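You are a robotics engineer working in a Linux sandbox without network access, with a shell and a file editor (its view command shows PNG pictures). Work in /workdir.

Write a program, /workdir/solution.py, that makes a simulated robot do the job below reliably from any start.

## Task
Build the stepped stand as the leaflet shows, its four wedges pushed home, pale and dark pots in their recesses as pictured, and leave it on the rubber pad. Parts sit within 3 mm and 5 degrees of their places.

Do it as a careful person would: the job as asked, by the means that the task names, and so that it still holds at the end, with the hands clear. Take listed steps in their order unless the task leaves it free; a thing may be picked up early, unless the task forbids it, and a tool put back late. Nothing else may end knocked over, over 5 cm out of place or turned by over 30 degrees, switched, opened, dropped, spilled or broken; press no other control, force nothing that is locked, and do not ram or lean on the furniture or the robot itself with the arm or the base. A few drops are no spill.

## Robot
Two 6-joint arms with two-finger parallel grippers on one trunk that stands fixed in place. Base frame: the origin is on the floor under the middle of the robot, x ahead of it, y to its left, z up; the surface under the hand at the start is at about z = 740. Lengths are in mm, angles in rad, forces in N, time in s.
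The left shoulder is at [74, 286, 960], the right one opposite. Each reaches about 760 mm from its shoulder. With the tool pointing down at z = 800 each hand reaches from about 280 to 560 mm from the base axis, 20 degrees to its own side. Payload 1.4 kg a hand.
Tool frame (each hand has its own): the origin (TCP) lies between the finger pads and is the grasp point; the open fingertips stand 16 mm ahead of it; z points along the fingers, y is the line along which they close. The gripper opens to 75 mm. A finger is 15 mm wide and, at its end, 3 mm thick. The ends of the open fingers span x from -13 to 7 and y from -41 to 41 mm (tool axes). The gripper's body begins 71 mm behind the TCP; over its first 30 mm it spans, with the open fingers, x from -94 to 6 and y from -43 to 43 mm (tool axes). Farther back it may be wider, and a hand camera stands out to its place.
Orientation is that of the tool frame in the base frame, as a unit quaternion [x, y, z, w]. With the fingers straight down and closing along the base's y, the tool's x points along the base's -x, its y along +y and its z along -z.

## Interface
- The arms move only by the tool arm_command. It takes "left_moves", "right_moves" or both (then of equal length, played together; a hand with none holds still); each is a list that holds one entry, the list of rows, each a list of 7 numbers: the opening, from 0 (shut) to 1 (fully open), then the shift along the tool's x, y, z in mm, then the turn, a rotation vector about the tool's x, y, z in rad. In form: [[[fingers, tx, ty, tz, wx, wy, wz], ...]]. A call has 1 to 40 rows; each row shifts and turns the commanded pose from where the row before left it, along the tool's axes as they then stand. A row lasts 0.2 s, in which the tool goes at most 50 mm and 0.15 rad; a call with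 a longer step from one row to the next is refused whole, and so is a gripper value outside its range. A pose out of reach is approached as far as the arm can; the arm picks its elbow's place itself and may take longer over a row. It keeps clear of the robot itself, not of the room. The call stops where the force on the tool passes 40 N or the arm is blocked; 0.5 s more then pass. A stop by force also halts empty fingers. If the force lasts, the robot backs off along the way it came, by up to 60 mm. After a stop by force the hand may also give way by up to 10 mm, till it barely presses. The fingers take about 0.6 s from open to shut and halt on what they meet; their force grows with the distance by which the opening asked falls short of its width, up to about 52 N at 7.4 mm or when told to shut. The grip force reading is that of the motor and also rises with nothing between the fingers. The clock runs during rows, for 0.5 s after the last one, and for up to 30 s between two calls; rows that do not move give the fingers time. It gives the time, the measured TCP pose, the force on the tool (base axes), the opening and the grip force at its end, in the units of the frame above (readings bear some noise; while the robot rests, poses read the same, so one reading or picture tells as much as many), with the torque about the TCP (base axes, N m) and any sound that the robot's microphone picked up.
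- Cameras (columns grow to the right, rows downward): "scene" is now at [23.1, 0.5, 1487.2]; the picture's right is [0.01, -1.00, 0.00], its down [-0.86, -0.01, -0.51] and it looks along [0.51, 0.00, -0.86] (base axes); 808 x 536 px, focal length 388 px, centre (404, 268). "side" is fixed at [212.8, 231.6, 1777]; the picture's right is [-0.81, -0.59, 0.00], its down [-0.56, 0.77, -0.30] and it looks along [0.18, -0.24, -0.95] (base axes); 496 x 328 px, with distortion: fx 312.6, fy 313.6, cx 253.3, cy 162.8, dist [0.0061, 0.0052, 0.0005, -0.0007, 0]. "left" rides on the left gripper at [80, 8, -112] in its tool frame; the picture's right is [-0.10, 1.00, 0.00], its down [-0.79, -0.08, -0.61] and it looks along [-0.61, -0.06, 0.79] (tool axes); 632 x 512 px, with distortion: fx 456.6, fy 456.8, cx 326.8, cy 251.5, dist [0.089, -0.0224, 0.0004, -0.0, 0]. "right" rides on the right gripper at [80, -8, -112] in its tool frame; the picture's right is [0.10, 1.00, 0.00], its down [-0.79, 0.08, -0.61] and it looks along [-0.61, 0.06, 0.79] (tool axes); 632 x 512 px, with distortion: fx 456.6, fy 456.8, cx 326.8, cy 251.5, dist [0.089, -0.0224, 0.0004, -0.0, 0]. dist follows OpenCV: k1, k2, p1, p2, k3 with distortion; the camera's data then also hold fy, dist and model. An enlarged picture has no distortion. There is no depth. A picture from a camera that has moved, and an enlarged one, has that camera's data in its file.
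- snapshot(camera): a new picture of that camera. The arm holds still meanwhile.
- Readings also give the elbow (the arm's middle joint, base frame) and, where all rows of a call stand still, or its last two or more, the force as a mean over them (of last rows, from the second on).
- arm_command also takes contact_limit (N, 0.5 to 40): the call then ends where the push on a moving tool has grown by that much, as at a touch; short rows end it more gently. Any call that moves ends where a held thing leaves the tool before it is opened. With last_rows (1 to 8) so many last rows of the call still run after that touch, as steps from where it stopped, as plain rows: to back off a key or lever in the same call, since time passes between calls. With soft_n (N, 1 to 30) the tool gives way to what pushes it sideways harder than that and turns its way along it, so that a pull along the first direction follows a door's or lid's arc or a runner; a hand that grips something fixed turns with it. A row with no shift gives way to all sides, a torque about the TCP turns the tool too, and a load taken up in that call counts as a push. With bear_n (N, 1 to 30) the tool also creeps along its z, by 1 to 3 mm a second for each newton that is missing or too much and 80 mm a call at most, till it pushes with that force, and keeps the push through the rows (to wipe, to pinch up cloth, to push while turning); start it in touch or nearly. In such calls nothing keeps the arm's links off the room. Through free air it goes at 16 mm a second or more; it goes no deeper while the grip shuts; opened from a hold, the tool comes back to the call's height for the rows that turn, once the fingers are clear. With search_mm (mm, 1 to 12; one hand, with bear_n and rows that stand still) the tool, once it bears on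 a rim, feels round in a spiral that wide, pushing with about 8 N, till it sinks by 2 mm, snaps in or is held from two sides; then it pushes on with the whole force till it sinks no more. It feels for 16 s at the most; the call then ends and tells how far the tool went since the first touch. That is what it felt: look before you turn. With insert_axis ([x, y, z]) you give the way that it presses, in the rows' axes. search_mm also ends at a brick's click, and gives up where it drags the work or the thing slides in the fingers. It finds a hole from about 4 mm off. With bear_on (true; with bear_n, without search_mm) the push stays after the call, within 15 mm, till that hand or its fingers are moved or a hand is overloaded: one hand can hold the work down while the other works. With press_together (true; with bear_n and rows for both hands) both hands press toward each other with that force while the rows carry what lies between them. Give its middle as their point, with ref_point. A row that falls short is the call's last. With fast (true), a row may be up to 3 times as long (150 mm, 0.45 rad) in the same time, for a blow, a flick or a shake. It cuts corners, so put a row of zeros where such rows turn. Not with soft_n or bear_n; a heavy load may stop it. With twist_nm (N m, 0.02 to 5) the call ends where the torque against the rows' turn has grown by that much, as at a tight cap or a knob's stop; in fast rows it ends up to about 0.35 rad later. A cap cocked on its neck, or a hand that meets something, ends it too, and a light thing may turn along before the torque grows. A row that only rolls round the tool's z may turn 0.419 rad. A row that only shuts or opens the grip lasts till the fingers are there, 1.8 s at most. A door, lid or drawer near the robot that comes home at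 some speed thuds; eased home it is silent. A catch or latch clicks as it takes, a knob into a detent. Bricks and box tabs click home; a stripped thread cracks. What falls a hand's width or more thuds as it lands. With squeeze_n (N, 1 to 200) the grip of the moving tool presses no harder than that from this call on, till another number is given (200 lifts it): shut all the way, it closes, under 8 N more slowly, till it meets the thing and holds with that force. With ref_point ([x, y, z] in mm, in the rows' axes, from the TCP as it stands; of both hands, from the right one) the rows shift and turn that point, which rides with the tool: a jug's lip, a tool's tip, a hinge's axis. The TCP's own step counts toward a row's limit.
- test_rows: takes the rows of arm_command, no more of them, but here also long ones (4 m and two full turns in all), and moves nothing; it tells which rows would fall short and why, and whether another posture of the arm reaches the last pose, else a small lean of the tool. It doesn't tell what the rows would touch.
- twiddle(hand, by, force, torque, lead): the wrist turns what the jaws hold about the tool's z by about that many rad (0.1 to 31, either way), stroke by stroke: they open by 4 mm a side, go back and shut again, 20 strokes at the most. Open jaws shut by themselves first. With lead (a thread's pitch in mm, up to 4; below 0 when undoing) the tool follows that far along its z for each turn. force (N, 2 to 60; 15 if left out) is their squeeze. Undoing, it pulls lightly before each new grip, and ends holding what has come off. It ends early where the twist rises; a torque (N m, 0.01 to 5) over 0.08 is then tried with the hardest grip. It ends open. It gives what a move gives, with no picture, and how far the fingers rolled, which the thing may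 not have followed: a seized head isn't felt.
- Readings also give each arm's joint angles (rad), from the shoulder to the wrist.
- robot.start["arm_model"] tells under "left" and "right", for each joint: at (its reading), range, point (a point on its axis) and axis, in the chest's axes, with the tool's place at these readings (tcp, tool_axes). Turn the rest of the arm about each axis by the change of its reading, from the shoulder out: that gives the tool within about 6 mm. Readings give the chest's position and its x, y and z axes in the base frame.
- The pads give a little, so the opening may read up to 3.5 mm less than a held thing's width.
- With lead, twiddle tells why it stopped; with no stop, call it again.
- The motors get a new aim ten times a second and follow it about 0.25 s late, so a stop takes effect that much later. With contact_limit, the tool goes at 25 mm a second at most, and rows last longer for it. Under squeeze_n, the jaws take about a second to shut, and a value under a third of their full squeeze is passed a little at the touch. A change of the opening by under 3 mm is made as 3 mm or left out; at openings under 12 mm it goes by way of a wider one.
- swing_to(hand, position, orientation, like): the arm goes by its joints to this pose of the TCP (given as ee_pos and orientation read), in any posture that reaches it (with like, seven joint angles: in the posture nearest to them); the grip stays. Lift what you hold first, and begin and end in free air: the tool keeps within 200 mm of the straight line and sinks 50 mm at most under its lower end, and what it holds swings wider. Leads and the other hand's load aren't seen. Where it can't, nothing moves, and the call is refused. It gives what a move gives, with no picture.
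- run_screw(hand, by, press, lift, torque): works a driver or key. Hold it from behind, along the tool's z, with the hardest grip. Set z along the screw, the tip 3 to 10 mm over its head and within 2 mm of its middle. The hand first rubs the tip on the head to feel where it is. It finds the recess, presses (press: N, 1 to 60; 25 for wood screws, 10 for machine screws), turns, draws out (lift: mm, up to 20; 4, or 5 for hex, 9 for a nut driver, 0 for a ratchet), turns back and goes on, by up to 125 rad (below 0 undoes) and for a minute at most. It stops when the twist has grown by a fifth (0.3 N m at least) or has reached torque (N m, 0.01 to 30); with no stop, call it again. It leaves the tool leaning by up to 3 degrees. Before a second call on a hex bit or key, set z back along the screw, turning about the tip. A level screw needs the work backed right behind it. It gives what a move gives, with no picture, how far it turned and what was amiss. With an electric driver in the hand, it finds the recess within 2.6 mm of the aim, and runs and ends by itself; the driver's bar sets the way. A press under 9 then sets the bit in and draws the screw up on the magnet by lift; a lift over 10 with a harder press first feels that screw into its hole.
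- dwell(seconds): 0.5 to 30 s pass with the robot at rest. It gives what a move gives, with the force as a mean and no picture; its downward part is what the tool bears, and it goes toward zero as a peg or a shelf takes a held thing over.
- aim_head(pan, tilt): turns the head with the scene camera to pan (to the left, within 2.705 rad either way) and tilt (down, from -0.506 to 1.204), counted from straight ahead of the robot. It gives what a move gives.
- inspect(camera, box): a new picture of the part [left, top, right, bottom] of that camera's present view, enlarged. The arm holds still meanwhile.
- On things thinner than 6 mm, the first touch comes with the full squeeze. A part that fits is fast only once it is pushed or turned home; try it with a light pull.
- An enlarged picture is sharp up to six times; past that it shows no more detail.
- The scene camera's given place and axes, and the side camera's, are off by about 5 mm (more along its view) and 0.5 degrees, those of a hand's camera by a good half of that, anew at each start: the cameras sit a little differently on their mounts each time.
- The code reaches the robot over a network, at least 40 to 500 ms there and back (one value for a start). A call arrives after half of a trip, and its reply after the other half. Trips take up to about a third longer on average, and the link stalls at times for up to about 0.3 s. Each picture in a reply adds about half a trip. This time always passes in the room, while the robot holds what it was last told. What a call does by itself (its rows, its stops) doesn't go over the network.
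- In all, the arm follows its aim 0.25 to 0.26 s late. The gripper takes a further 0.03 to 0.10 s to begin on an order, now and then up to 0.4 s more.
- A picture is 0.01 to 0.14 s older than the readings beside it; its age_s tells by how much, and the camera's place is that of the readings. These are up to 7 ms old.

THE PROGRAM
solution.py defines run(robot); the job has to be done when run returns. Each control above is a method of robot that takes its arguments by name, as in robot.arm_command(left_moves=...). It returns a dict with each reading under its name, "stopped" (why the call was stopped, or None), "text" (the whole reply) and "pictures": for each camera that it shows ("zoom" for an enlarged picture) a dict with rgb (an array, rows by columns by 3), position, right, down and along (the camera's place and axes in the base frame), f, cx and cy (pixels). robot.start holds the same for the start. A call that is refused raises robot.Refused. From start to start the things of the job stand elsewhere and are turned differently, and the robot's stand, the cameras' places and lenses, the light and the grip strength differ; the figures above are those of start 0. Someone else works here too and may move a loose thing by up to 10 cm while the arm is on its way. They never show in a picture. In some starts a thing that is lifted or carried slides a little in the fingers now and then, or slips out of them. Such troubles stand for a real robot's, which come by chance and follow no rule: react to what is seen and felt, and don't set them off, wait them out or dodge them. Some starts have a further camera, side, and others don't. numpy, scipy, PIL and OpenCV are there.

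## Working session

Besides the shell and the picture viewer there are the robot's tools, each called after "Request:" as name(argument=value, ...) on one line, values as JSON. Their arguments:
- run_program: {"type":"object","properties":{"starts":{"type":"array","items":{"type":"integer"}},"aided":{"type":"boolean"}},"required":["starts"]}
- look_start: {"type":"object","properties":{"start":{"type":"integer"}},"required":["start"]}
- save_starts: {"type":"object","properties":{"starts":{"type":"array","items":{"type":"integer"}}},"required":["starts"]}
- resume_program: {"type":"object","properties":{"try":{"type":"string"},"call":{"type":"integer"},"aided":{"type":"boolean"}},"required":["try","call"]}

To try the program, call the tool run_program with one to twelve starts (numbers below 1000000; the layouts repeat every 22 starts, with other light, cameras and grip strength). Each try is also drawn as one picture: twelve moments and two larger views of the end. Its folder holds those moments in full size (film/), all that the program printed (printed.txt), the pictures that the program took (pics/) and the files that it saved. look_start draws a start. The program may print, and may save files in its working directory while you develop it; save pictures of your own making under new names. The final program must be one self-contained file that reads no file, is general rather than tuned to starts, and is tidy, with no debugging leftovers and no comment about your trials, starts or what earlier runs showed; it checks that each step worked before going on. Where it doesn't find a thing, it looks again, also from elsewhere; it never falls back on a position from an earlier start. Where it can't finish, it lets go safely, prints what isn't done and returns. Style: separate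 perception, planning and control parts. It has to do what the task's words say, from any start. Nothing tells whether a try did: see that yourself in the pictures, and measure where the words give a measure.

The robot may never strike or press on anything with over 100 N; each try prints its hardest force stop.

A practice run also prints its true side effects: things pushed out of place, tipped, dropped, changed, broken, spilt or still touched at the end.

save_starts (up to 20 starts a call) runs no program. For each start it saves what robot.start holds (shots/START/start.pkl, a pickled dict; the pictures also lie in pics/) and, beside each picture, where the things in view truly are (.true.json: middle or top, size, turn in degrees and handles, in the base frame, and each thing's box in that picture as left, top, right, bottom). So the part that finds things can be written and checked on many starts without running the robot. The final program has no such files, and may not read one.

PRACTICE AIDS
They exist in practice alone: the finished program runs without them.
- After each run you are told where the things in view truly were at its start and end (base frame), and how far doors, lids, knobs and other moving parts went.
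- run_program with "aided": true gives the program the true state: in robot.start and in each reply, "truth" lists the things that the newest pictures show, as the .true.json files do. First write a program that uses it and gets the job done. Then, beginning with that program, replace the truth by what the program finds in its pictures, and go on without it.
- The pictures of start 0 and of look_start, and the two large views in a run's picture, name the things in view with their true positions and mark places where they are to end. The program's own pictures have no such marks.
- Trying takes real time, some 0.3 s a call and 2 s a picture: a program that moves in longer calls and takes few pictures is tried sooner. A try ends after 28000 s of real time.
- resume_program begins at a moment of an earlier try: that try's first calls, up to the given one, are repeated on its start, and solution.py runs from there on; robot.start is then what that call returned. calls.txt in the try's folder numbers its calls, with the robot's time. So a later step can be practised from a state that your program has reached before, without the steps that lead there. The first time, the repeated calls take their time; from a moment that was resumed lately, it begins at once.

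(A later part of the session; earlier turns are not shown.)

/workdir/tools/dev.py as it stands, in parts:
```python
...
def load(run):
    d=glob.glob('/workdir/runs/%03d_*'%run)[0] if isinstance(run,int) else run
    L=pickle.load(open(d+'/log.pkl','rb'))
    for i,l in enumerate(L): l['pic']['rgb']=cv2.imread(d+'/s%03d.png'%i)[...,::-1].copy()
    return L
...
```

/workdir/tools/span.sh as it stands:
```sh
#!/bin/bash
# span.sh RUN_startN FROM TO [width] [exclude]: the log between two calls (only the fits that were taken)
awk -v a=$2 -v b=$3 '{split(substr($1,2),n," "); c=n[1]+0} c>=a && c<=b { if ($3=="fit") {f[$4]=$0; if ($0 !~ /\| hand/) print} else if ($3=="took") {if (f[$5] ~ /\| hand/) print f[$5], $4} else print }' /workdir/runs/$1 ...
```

View /tmp/m.jpg

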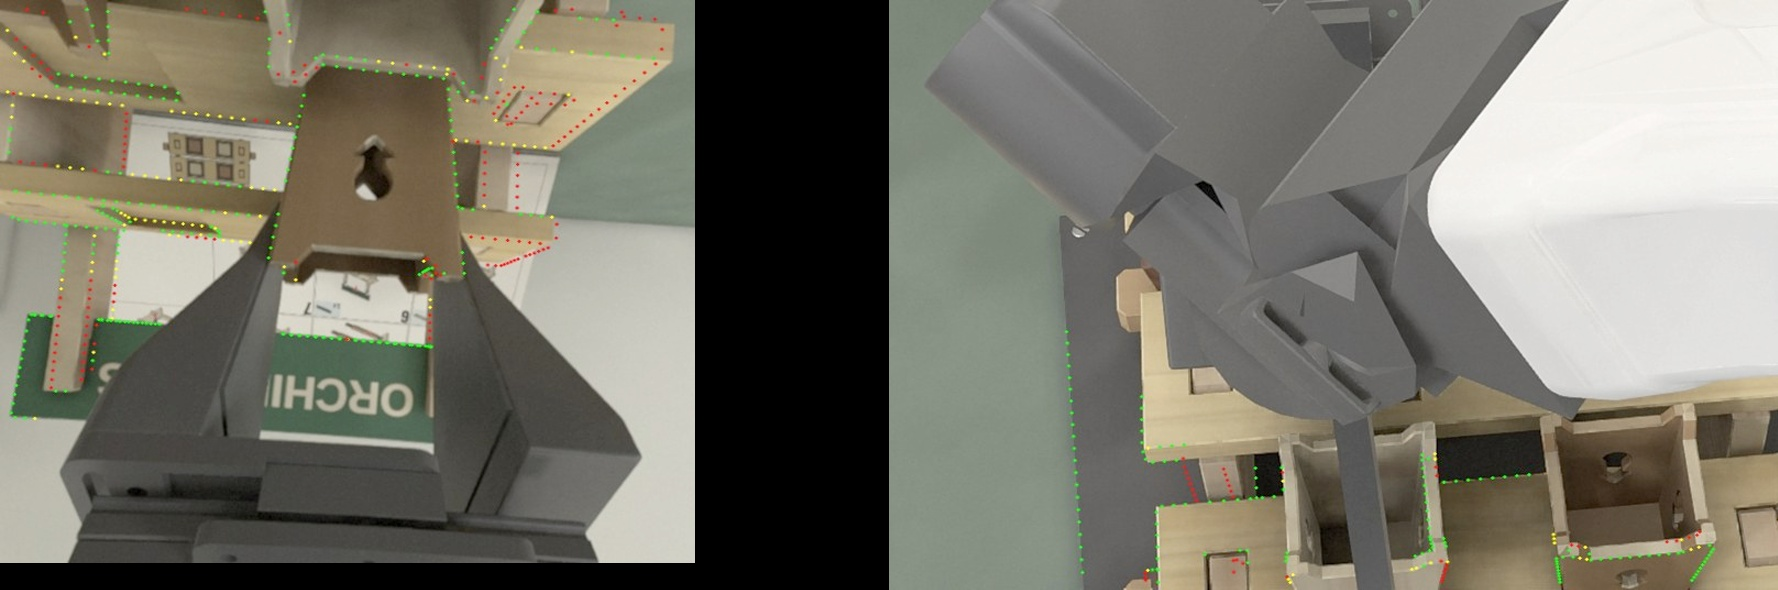

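```bash
cd /workdir && awk '/STATE shelf 2/{f=1} f' runs/049_start45/log.txt | grep -E "STATE|NOTE (watch|left|TROUBLE)|took WIDE" | sed 's/  */ /g; s/\[ /[/g; s/NOTE //; s/ [0-9]*s\]/]/' | cut -c1-130 | head -24; N=100 tools/span.sh 049_start45 960 1290 400 '> (route|choose|stand_up)|\] [lr] [0-9]+ at|chose' | grep -E "fit.*stand" | sed -E 's/^(\[[0-9]+\]) fit [0-9]+ ([^|]*)\|.*stand ([0-9]+\/[0-9.]+ d[^]]*\] [^]]*\]).*/\1 \2 \3/' | awk 'NR%2==0' | head -30
```

```text
[829] STATE shelf 2 step 16
[845] took WIDE 432
[855] took WIDE 437
[866] took WIDE 442
[901] took WIDE 461
[904] took WIDE 464
[926] took WIDE 477
[963] took WIDE 495
[963] left shelf True 9.94 [-0.4 -1. -0.2] [-0.2 -0.4 0. ] [340.0, -56.0, 807.0] yaw -93.0 tilt 0 z [802.0, 812.0]; [402.0, -59.0,
[963] STATE sign step 17
[965] watch [412.6 -74. 744. ] [-0.1 0. -3.1] [-0.3 -86.6 0. ] [-2. 0. 0.1] 0.82 [-0.2 85.9 0. ] [-1.2 -0. 0. ] 0.84
[970] took WIDE 499
[975] took WIDE 501
[1091] took WIDE 557
[1091] left sign True 9.47 [0.5 -1.7 0.3] [-0.2 -0.8 -0.4] 
[1092] STATE sort_pots step 18
[1094] STATE pot 0 1 step 19
[1134] left pot True 5.11 [0.4 0.6 -0.6] [0. 1. 0.3] [343.0, -14.0, 835.0] yaw -3.0 tilt 0 z [807.0, 862.0]; [330.0, -440.0, 768.0
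[1134] STATE pot 0 -1 step 20
[1168] left pot True 5.47 [-0.1 1.3 -1. ] [1.1 -0.3 -0.1] [342.0, -14.0, 835.0] yaw -3.0 tilt 0 z [807.0, 862.0]; [330.0, -440.0, 
[1168] STATE pot 1 1 step 21
[1267] TROUBLE the pot does not go into its place
[1272] watch [412.1 -71.2 744. ] [-0. 0. -3.] [-0.2 -86.7 0. ] [-0. -0. -0.3] 0.80 [-0.1 85.8 -0. ] [-0.3 -0. 0.1] 0.89
[1375] TROUBLE the pot does not go into its place
[965] 427/0.84  427/0.84 d[0.4 0.6 0 ] [-0 0 -0.3]
[990] 88/0.69 584/0.83  265/0.84 d[-0.5 -0.3 -0 ] [0 -0 0.1]
[1001] 124/0.67 615/0.84  341/0.79 d[-0 -0.7 -0 ] [0 -0 -0]
[1010] 116/0.71 607/0.85  329/0.82 d[-0 -0.1 0 ] [0 -0 0]
[1018] 127/0.72 611/0.85  346/0.83 d[-0 0.4 0 ] [-0 -0 -0]
[1024] 117/0.72 616/0.86  337/0.83 d[-0 0.4 0 ] [-0 -0 -0]
[1030] 120/0.72 608/0.86  337/0.83 d[0 0.2 0 ] [-0 -0 -0]
[1038] 120/0.71 610/0.86  340/0.84 d[0 0.8 0 ] [-0 -0 0]
```

```bash
cd /workdir && awk '/STATE shelf 2/{f=1} /STATE sort/{f=0} f' runs/049_start45/log.txt | grep -E "STATE|NOTE|> insert" | sed 's/  */ /g; s/\[ /[/g; s/NOTE //; s/ [0-9]*s\]/]/; s/\[[0-9.]*, -\?[0-9.]*, [0-9.]*\] yaw.*//' | grep -v "\] drive " | cut -c1-60 | tr '\n' ';' | cut -c1-3500; echo; python3 tools/score.py 049 2>&1 | cut -c1-220 | head -40
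```

```text
[829] STATE shelf 2 step 16;[852] line [-1.6 -0.7 0. ] -1.69;[855] line [-0. -0.4 0. ] -2.62;[861] driven 9.19 ;[866] line [0.2 -1.3 0. ] -5.27;[869] line [-0.5 -1.5 0. ] -1.32;[872] line [-1.2 -1.3 -0. ] -3.64;[875] line [-0. -1.3 0. ] -1.47;[878] line [-0.3 -1.3 -0. ] -1.94;[881] line [-0. -1.2 0. ] -4.08;[886] driven 0.90 ;[887] rocked 3.35 [0.5 0.2 0. ];[891] driven again 0.85 ;[892] rocked 1.92 [1.1 0.1 0. ];[896] driven again 0.90 ;[901] line [1. -1.4 0. ] -4.04;[904] line [-0.5 -1.4 0. ] -1.83;[907] line [-1.3 -1.3 0. ] -2.01;[910] line [-0.8 -1.3 0. ] -1.92;[913] line [-0.9 -1.3 0. ] -2.55;[916] line [-0.5 -1.4 0. ] -1.01;[921] driven 1.04 ;[922] rocked 2.36 [0.8 0.9 0. ];[926] driven again 1.02 ;[927] rocked 2.60 [0.4 0.4 0. ];[931] driven again 1.01 ;[935] line [-0.4 -2.4 0. ] -1.91;[938] line [-0.5 -2.1 0. ] -2.36;[941] line [-0. -2.1 0. ] -2.60;[944] line [-0.4 -2.3 0. ] -2.17;[947] line [-0.3 -2. 0. ] -2.18;[950] line [-0.9 -1.7 0. ] -2.63;[958] driven 10.08 ;[963] left shelf True 9.94 [-0.4 -1. -0.2] [-0.2 -0.4 0. ] ;[963] STATE sign step 17;[965] watch [412.6 -74. 744. ] [-0.1 0. -3.1] [-0.3 -86.6 0.;[994] line [0.3 1.1 0. ] 0.50;[1001] driven 13.69 ;[1005] line [-0.3 0.5 0. ] -0.03;[1010] driven 7.83 ;[1015] line [0.4 -1. -0. ] -6.70;[1018] line [-0.1 -1. -0. ] -3.25;[1021] line [-0.6 -1. 0. ] -2.35;[1024] line [-0.8 -0.9 0. ] -3.07;[1027] line [-0.1 -1. 0. ] -0.90;[1030] line [0.1 -0.9 0. ] -1.33;[1034] driven -0.34 ;[1038] line [-0.3 -0.8 0. ] -2.10;[1041] line [-0.1 -1.2 0. ] -0.08;[1044] line [0. -1.1 0. ] -2.46;[1047] line [0.3 -1.1 0. ] -1.54;[1050] line [0.2 -1.1 0. ] -0.71;[1053] line [0.2 -1.1 0. ] -3.62;[1058] driven 0.84 ;[1062] line [0.7 -2.2 0. ] -3.04;[1065] line [0.9 -2.1 0. ] -1.84;[1068] line [0.9 -1.8 0. ] -1.35;[1071] line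 [0.7 -1.3 0. ] -2.78;[1074] line [0.8 -1. 0. ] -2.70;[1077] line [0.6 -0.6 0. ] -2.43;[1086] driven 8.53 ;[1091] left sign True 9.47 [0.5 -1.7 0.3] [-0.2 -0.8 -0.4] ;

049_start38 span 171 str . . | wed 0,-0,-0.5 1,0,-2.5 0,0,0.5 1,0,-0.5 | she . . . | sig  | pot . . . . .
049_start39 span 171 str . . | wed 0,0,0.5 0,0,-1.5 | she far . . | sig far | pot far far far far far far
049_start44 span 172 str . . | wed 0,1,-1.5 1,-0,-2.5 -1,-1,-0.5 -0,-1,-0.5 | she . . . | sig  | pot . . . .
049_start45 span 171 str . . | wed -1,-0,-1.5 -0,0,-0.5 -1,-1,0.5 -0,1,0.5 | she . . . | sig  | pot . far . far
049_start48 span 171 str . . | wed 0,-0,-2.5 -0,-0,-1.5 0,0,-1.5 -0,-0,-1.5 | she . . . | sig  | pot far far far far
049_start49 span 172 str . . | wed -1,0,-1.5 -0,0,-1.5 -1,-1,0.5 -0,-1,-1.5 | she . . . | sig  | pot . . . . .
049_start50 span 171 str . . | wed 0,-1,-0.5 -0,-1,-1.5 0,-0,-0.5 -0,-0,0.5 | she . . . | sig  | pot . . . .
049_start54 span 171 str . . | wed 0,-0,-1.5 -0,0,-1.5 -1,0,-0.5 | she . . . | sig  | pot . . . . . .
049_start55 span 171 str . . | wed 0,-0,3.5 0,-0,-0.5 | she . . . | sig  | pot . . . . . .
049_start59 span 175 str . -0,-3,0.4 | wed -0,-3,-1.5 far far far | she far -6,-4,10.0 far | sig  | pot far far far far
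049_start69 span 170 str 1,-2,0.4 . | wed -0,-1,-1.5 -0,-1,-1.5 0,-1,-0.5 1,-1,0.5 | she . . . | sig  | pot far far far far far
049_start80 span 172 str . . | wed 1,-2,0.5 far -0,-1,0.5 -1,-0,0.5 | she . . . | sig  | pot . . . .
```

```bash
cd /workdir && cat tools/we.py tools/wes.py; cat tools/wg.py; cat /tmp/dbg.py 2>/dev/null
```

```text
"""we.py WIDE LEAST RUNS: replays the wedge steps; error of the held wedge's estimated centre against the stretcher"""
from replay import *
import dev,re
dev.TRUE=TRUE; dev.P6=lambda T:0
dev.WIDE,dev.LEAST=float(sys.argv[1]),int(sys.argv[2]); res=[]
_m=Hands.measure
for s in sys.argv[3:]:
    run='049_start'+s; log=open('/workdir/runs/%s/log.txt'%run).read()
    T={c:t if isinstance(t,list) else t['things'] for c,_,cam,t,a in pickle.load(open('/workdir/runs/%s/truths.pkl'%run,'rb')) if t}
    for m in re.finditer(r'\[(\d+) \d+s\] STATE wedge (-?1) (\d)(.*?)(?=\] STATE|$)',log,re.S):
        side,index=int(m[2]),int(m[3]); cs=[int(c) for c in re.findall(r'\[(\d+) \d+s\] NOTE (?:line|driven)',m[4])]
        first=int(re.search(r'\[(\d+) \d+s\] NOTE driven',m[4])[1]); lastline=max(c for c in cs if c<first)
        job=replay(run,int(m[1]),min(cs[-1],first+60),False); r=job.rig.robot; rows={}
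        def measure(self,arm,*a,**k):
            _m(self,arm,*a,**k); tr=T.get(r.n-1,[])+T.get(r.n,[])
            ss=[x for x in tr if 'stretcher' in x['name']]; ws=[x for x in tr if x['name']=='wedge']
            if r.n in cs and ss and ws:
                st=(max if index else min)(ss,key=lambda x:x['centre'][0]); R=rot(Z*np.radians(st['yaw']%180-90))
                w=min(ws,key=lambda x:np.linalg.norm(np.array(x['centre'])-st['centre']-Y*100*side))
                S=job.frame[2+index].T; est=(arm.held.at((0,0,20.5))-S[:3,3])@rot(Z*yaw_of(S))
                e=(np.subtract(w['centre'],st['centre'])@R-est)*(1,side,1); rows[r.n]=(e,self.side)
        Hands.measure=measure
        try: job.wedge(side,index)
        except (End,Trouble,AttributeError): pass
        if rows:
            k=max([c for c in rows if c<=lastline] or [min(rows)]); res.append((s,side,index,rows[k][0],rows[max(rows)][0],rows[k][1]))
pickle.dump(res,open('/tmp/we_%s_%s.pkl'%tuple(sys.argv[1:3]),'wb'))
import pickle,sys,numpy as np
np.set_printoptions(precision=1,suppress=True,linewidth=200)
for f in sys.argv[1:]:
    res=pickle.load(open('/tmp/we_%s.pkl'%f,'rb')); print(f)
    for key in ((-1,0),(1,0),(-1,1),(1,1)):
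        R=[r for r in res if r[1:3]==key and np.abs(r[3]).max()<8]; a=np.array([r[3] for r in R]); b=np.array([r[4] for r in R])
        print(key,'line mean',a.mean(0),'sd',a.std(0),'out',a[:,1],'| end z',b[:,2],'| pts',[r[5][0][0] if r[5] else 0 for r in R])
"""wg.py RUN: where a wedge truly sat in the left hand (along its width, thickness and length, from the planned grasp)"""
import sys,pickle,numpy as np,glob,re
exec(''.join(open(f).read() for f in sorted(glob.glob('/workdir/src/*.py')))+open('/workdir/exp/state.py').read())
np.set_printoptions(precision=1,suppress=True,linewidth=200)
for d in sorted(glob.glob('/workdir/runs/%s*'%sys.argv[1])):
  log=open(d+'/log.txt').read()
  try: tr=[(c,cam,t if isinstance(t,list) else t['things'],arms) for c,_,cam,t,arms in pickle.load(open(d+'/truths.pkl','rb')) if t]
  except Exception: continue
  for m in re.finditer(r'\[(\d+) \d+s\] STATE wedge (1) (\d)(.*?)(?=STATE|$)',log,re.S):
    c0=int(m[1]); w=re.search(r'\[(\d+) \d+s\] NOTE watch \[ *(\S+) +(\S+)',m[4]); e=re.search(r'\[(\d+) \d+s\] NOTE line',m[4]); l=re.findall(r"lean (\d+)",m[4])
    if not(w and e): continue
    S=[x['centre'] for c,cam,t,a in tr if c==int(w[1]) for x in t if 'stretcher' in x['name']]
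    B=[x['centre'] for c,cam,t,a in tr if c==int(w[1]) for x in t if 'board' in x['name']]
    off=np.array([float(w[2])-2.5-np.mean(S,0)[0],float(w[3])-np.mean(S,0)[1],0]) if len(S)==2 else None
    if off is None: continue
    G=Grasp((-0.8*(int(d.split('/')[-1][:3])>47),0,30),X,7,int(l[-1]),spare=12); out=[]
    for c,cam,t,a in tr:
        if c0<c<=int(e[1]) and cam=='left' and a['left'][1]:
            W=a['left'][0]@inv(G.T); ws=[x for x in t if x['name']=='wedge']
            if not ws: continue
            x=min(ws,key=lambda x:np.linalg.norm(x['centre']+off-W[:3,3])); p=apply(inv(W),np.array(x['centre'])+off)-(0,0,20.5)
            out.append('%+.1f,%+.1f'%(p[0],p[2]))
    print(d[-2:],m[3],'lean',l[-1],' '.join(out[:6]))
import sys; sys.path.insert(0,'/workdir/tools')
from replay import *
import dev,re,traceback
dev.TRUE=TRUE; dev.P6=lambda T:0
log=open('/workdir/runs/049_start38/log.txt').read()
c=int(re.search(r'\[(\d+) \d+s\] STATE wedge 1 0',log)[1])
job=replay('049_start38',c)
try: job.wedge(1,0)
except BaseException: print(c,job.rig.robot.n,traceback.format_exc()[-700:])
```

```bash
cd /workdir/tools && sed -i 's/(?=\\\] STATE|\$)/(?=\\[\\d+ \\d+s\\] STATE|$)/' we.py && grep -c '(?=\\\[' we.py && sed -i 's/a=np.array(\[r\[3\] for r in R\]);/a=np.array([r[3] for r in R]).reshape(-1,3);/; s/b=np.array(\[r\[4\] for r in R\])/b=np.array([r[4] for r in R]).reshape(-1,3)/' wes.py && S="38 39 44 45 48 49 50 54 55 59 69 80" && (timeout 560 python3 we.py 0 9999 $S > /tmp/we0.txt 2>&1 & timeout 560 python3 we.py 2 15 $S > /tmp/we1.txt 2>&1; wait); tail -3 /tmp/we0.txt /tmp/we1.txt; python3 wes.py 0_9999 2_15 2>&1 | cut -c1-330
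```

```text
1
/workdir/tools/wes.py:7: RuntimeWarning: Mean of empty slice.
  print(key,'line mean',a.mean(0),'sd',a.std(0),'out',a[:,1],'| end z',b[:,2],'| pts',[r[5][0][0] if r[5] else 0 for r in R])
numpy/_core/_methods.py:136: RuntimeWarning: invalid value encountered in divide
  ret = um.true_divide(
numpy/_core/_methods.py:222: RuntimeWarning: Degrees of freedom <= 0 for slice
  ret = _var(a, axis=axis, dtype=dtype, out=out, ddof=ddof,
numpy/_core/_methods.py:180: RuntimeWarning: invalid value encountered in divide
  arrmean = um.true_divide(arrmean, div, out=arrmean,
numpy/_core/_methods.py:211: RuntimeWarning: invalid value encountered in divide
  ret = um.true_divide(
0_9999
(-1, 0) line mean [-0.1 -0.7 -1.7] sd [0.4 0.4 0.3] out [-0.8 -0.  -0.2 -0.4 -0.1 -0.5 -0.9 -1.5 -1.  -1.1 -0.6 -1. ] | end z [-0.5 -1.6 -2.8 -1.5 -1.3 -1.8 -1.2 -1.6 -2.  -3.3 -1.2 -2.3] | pts [np.int64(38), np.int64(44), np.int64(33), np.int64(42), np.int64(51), np.int64(44), np.int64(38), np.int64(40), np.int64(37), np.int64(
(1, 0) line mean [nan nan nan] sd [nan nan nan] out [] | end z [] | pts []
(-1, 1) line mean [0.4 0.4 0.4] sd [0.7 0.7 1.4] out [ 1.   0.4  0.3  1.   0.2 -1.   1.3  0.3  0.1 -0.5  1. ] | end z [ 0.5 -1.1  0.9  1.7  2.6  0.1 -1.1 -1.9  2.6 -1.3 -2.5] | pts [np.int64(20), np.int64(0), np.int64(15), np.int64(10), np.int64(13), np.int64(4), np.int64(14), np.int64(9), np.int64(24), np.int64(0), np.int64(0)]
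(1, 1) line mean [nan nan nan] sd [nan nan nan] out [] | end z [] | pts []
2_15
(-1, 0) line mean [-0.   0.2 -1.5] sd [0.4 0.5 0.3] out [ 0.2  0.3  1.3  0.4  0.4  0.2  0.3  0.   0.6 -0.2 -0.3 -0.8] | end z [-0.4 -1.2 -2.  -1.2 -0.9 -5.2 -2.1 -0.9 -1.9 -3.  -1.2 -2.5] | pts [np.int64(33), np.int64(43), np.int64(33), np.int64(41), np.int64(49), np.int64(45), np.int64(22), np.int64(39), np.int64(35), np.int64(
(1, 0) line mean [nan nan nan] sd [nan nan nan] out [] | end z [] | pts []
(-1, 1) line mean [ 0.7  0.5 -1.9] sd [0.6 0.5 1.3] out [ 1.   0.9  0.6  0.6  0.4 -0.6  1.1  0.3  0.9 -0.4  0.4] | end z [-2.5 -1.9 -2.2 -1.7  0.5 -3.2 -3.1 -2.4 -2.4 -1.3 -1.6] | pts [np.int64(21), np.int64(0), np.int64(15), np.int64(11), np.int64(14), np.int64(4), np.int64(14), np.int64(10), np.int64(25), np.int64(0), np.int64
(1, 1) line mean [nan nan nan] sd [nan nan nan] out [] | end z [] | pts []tail: option used in invalid context -- 3
```

```bash
cd /workdir/tools && sed 's/except (End,Trouble,AttributeError): pass/except (End,Trouble,AttributeError) as e: print(side,index,r.n,repr(e),cs[:4],list(rows))/; s/\/tmp\/we_%s/\/tmp\/wx_%s/' we.py > we2.py && python3 we2.py 0 9999 38 2>&1 | cut -c1-200; python3 - <<'E'
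import pickle
T=pickle.load(open('/workdir/runs/049_start38/truths.pkl','rb'))
for c,_,cam,t,a in T:
    if 395<c<440 and t: print(c,cam,[x['name'] for x in (t if isinstance(t,list) else t['things']) if 'wedge' in x['name'] or 'stre' in x['name']])
E
```

```text
-1 0 313 AttributeError("'Replay' object has no attribute 'Refused'") [273, 276, 279, 282] [273, 276, 279, 282, 292, 303, 313]
1 0 430 AttributeError("'Replay' object has no attribute 'Refused'") [374, 377, 380, 383] [374, 377, 380, 383, 386, 389, 398, 410, 421, 430]
-1 1 535 AttributeError("'Replay' object has no attribute 'Refused'") [485, 488, 491, 494] [485, 488, 491, 494, 504, 514, 523, 535]
1 1 613 AttributeError("'Replay' object has no attribute 'Refused'") [593, 603, 613] [593, 603, 613]
397 left ['tenoned stretcher', 'tenoned stretcher', 'wedge', 'wedge', 'wedge', 'wedge']
398 scene ['tenoned stretcher', 'tenoned stretcher', 'wedge', 'wedge', 'wedge', 'wedge']
409 left ['tenoned stretcher', 'tenoned stretcher', 'wedge', 'wedge', 'wedge', 'wedge']
410 scene ['tenoned stretcher', 'tenoned stretcher', 'wedge', 'wedge', 'wedge', 'wedge']
420 left ['tenoned stretcher', 'tenoned stretcher', 'wedge', 'wedge', 'wedge', 'wedge']
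421 scene ['tenoned stretcher', 'tenoned stretcher', 'wedge', 'wedge', 'wedge', 'wedge']
429 left ['tenoned stretcher', 'tenoned stretcher', 'wedge', 'wedge', 'wedge', 'wedge']
430 scene ['tenoned stretcher', 'tenoned stretcher', 'wedge', 'wedge', 'wedge', 'wedge']
434 left ['tenoned stretcher', 'tenoned stretcher', 'wedge', 'wedge', 'wedge', 'wedge']
435 scene ['tenoned stretcher', 'tenoned stretcher', 'wedge', 'wedge', 'wedge', 'wedge']
437 scene ['tenoned stretcher', 'tenoned stretcher', 'wedge', 'wedge', 'wedge', 'wedge']
438 scene ['tenoned stretcher', 'tenoned stretcher', 'wedge', 'wedge', 'wedge', 'wedge']
```

```bash
cd /workdir/tools && python3 -c "
import pickle,numpy as np
np.set_printoptions(precision=1,suppress=True)
for r in pickle.load(open('/tmp/we_0_9999.pkl','rb'))[:8]: print(r[:5])
"; ls -la /tmp/we_*.pkl; cat /tmp/we0.txt | tail -3
```

```text
('38', -1, 0, array([ 0.2, -0.8, -1.6]), array([-0.4, -0.6, -0.5]))
('38', -1, 1, array([1.7, 1. , 0.9]), array([-0. ,  0.7,  0.5]))
('39', -1, 0, array([ 0.3, -0. , -1.9]), array([ 0.3,  0.2, -1.6]))
('39', -1, 1, array([ 0.1,  0.4, -0.5]), array([ 0.4, -0.1, -1.1]))
('44', -1, 0, array([ 0.1, -0.2, -2. ]), array([ 0.3, -1.2, -2.8]))
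('44', -1, 1, array([0.5, 0.3, 0.5]), array([0.3, 0.5, 0.9]))
('45', -1, 0, array([-0.3, -0.4, -1.3]), array([ 1.2,  0. , -1.5]))
('45', -1, 1, array([1.3, 1. , 1.7]), array([1.2, 1.2, 1.7]))
-rw-r--r-- 1 agent agent 3734 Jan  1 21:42 /tmp/we_0_9999.pkl
-rw-r--r-- 1 agent agent 3734 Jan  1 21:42 /tmp/we_2_15.pkl
```

```bash
cd /workdir/tools && S="38 39 44 45 48 49 50 54 55 59 69 80"; nohup python3 we.py 0 9999 $S > /tmp/we0.txt 2>&1 &
cd /workdir/tools; S="38 39 44 45 48 49 50 54 55 59 69 80"; nohup python3 we.py 2 15 $S > /tmp/we1.txt 2>&1 &
sleep 5; cat /workdir/tools/dev.py | head -20; cat /workdir/src/e_find.py; cat /workdir/src/a_geom.py | head -20
```

```text
import glob, pickle, time, json, sys
for _f in sorted(glob.glob('/workdir/src/*.py')): exec(compile(open(_f).read(), _f, 'exec'))
from mont import mont
np.set_printoptions(precision=2, suppress=True, linewidth=200)
def camT(p):
    R=np.array([p['right'],p['down'],p['along']]).T
    u,_,vt=np.linalg.svd(R); return pose(p['position'],u@vt)
def load(run):
    d=glob.glob('/workdir/runs/%03d_*'%run)[0] if isinstance(run,int) else run
    L=pickle.load(open(d+'/log.pkl','rb'))
    for i,l in enumerate(L): l['pic']['rgb']=cv2.imread(d+'/s%03d.png'%i)[...,::-1].copy()
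    return L
def draw(fit, view, scale=1.0, gain=1.3):
    im=np.clip(255*(view.rgb[...,::-1]/255.)**(1/gain),0,255).astype(np.uint8)
    im=cv2.resize(im,None,fx=scale,fy=scale,interpolation=cv2.INTER_CUBIC); k=0
    for t in fit.traces:
        v=fit.votes[k:k+len(t)]; k+=len(t)
        if t.view is not view: continue
        for p,s in zip(view.project(t.body.at(t.local))[0],v):
            c=(0,255,0) if s>0.5 else (0,255,255) if s>0.2 else (0,0,255)


# ---------------------------------------------------------------- perception: searching the table for a shape

class Overhead:
    """The edges that some views show, laid onto level planes over a rectangle of the table."""

    STEP = 1.5

    def __init__(self, views, low, high):
        self.views, self.low = views, np.asarray(low, float)
        xs, ys = (np.arange(a, b, self.STEP) for a, b in zip(low, high))
        self.cells = np.stack(np.meshgrid(xs, ys, indexing="ij"), -1)
        self.fields = {}

    def field(self, z):
        """Edge strength as a complex number whose angle is twice the direction across the edge."""
        if z not in self.fields:
            points = np.dstack([self.cells, np.full(self.cells.shape[:2], float(z))])
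            field, finest = np.zeros(points.shape[:2], np.complex64), np.zeros(points.shape[:2])
            for view in self.views:
                pixels, depth = view.project(points)
                detail = np.where(view.shows(points, margin=8), view.focal[0] / np.maximum(depth, 1), 0)
                blur = max(0.3, 0.4 * self.STEP * detail.max())
                tones = view.sample(cv2.GaussianBlur(view.tones, (0, 0), blur), pixels)
                dx, dy = np.gradient(tones, axis=(0, 1))
                slope = dx + 1j * dy
                twice = slope.mean(2) ** 2 + 4 * (slope @ (1, -0.7, -0.3)) ** 2
                field = np.where(detail > finest, twice / (np.abs(twice) + 0.06 ** 2), field)
                finest = np.maximum(detail, finest)
            self.fields[z] = field.astype(np.complex64)
        return self.fields[z]

    def candidates(self, shape, rest, turns, count, apart):
        """The likeliest poses of a shape that rests like this, over the given turns about the vertical."""
        points, tangents = shape.edges
        points, tangents = apply(rest, points), tangents @ rest[:3, :3].T
        eye = np.array([0, 0, 1e5])
        depth = first_hits(eye, points, [Body("", shape, rest)])[0]
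        keep = (np.abs(tangents[:, 2]) < 0.3) & (depth > eye[2] - points[:, 2] - 1.5)
        keep = np.random.default_rng(0).permutation(np.flatnonzero(keep))[:160]
        points, weights = points[keep], tangents[keep, 1] ** 2 - tangents[keep, 0] ** 2
        levels = np.rint(points[:, 2] / 2).astype(int) * 2
        rim = int(np.linalg.norm(points[:, :2], axis=1).max() / self.STEP) + 2
        rows, columns = self.cells.shape[:2]
        best, best_turn = np.full((rows, columns), -1.0, np.float32), np.zeros((rows, columns))
        for turn in turns:
            offsets = np.rint((points @ rot(Z * turn).T)[:, :2] / self.STEP).astype(int) + rim
            score = np.zeros((rows, columns), np.float32)
            for z in np.unique(levels):
                along = np.pad((self.field(z) * np.complex64(np.exp(-2j * turn))).real, rim)
                for (i, j), weight in zip(offsets[levels == z], weights[levels == z]):
                    (np.add if weight > 0 else np.subtract)(score, along[i:i + rows, j:j + columns], out=score)
            best_turn[score > best] = turn
            best = np.maximum(best, score)
        found = []
        for _ in range(count):
            at = np.unravel_index(best.argmax(), best.shape)
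            found.append((float(best[at]) / len(points), pose((*self.cells[at], 0), rot(Z * best_turn[at])) @ rest))
            best[np.linalg.norm(self.cells - self.cells[at], axis=-1) < apart] = -1
        return found
import contextlib
import functools
import itertools
import math

import cv2
import numpy as np
from scipy.linalg import block_diag
from scipy.sparse.csgraph import dijkstra
from scipy.spatial import ConvexHull
from scipy.spatial.distance import cdist
from scipy.spatial.transform import Rotation

X, Y, Z = np.eye(3)


def unit(v):
    v = np.asarray(v, float)
    return v / np.linalg.norm(v)
```

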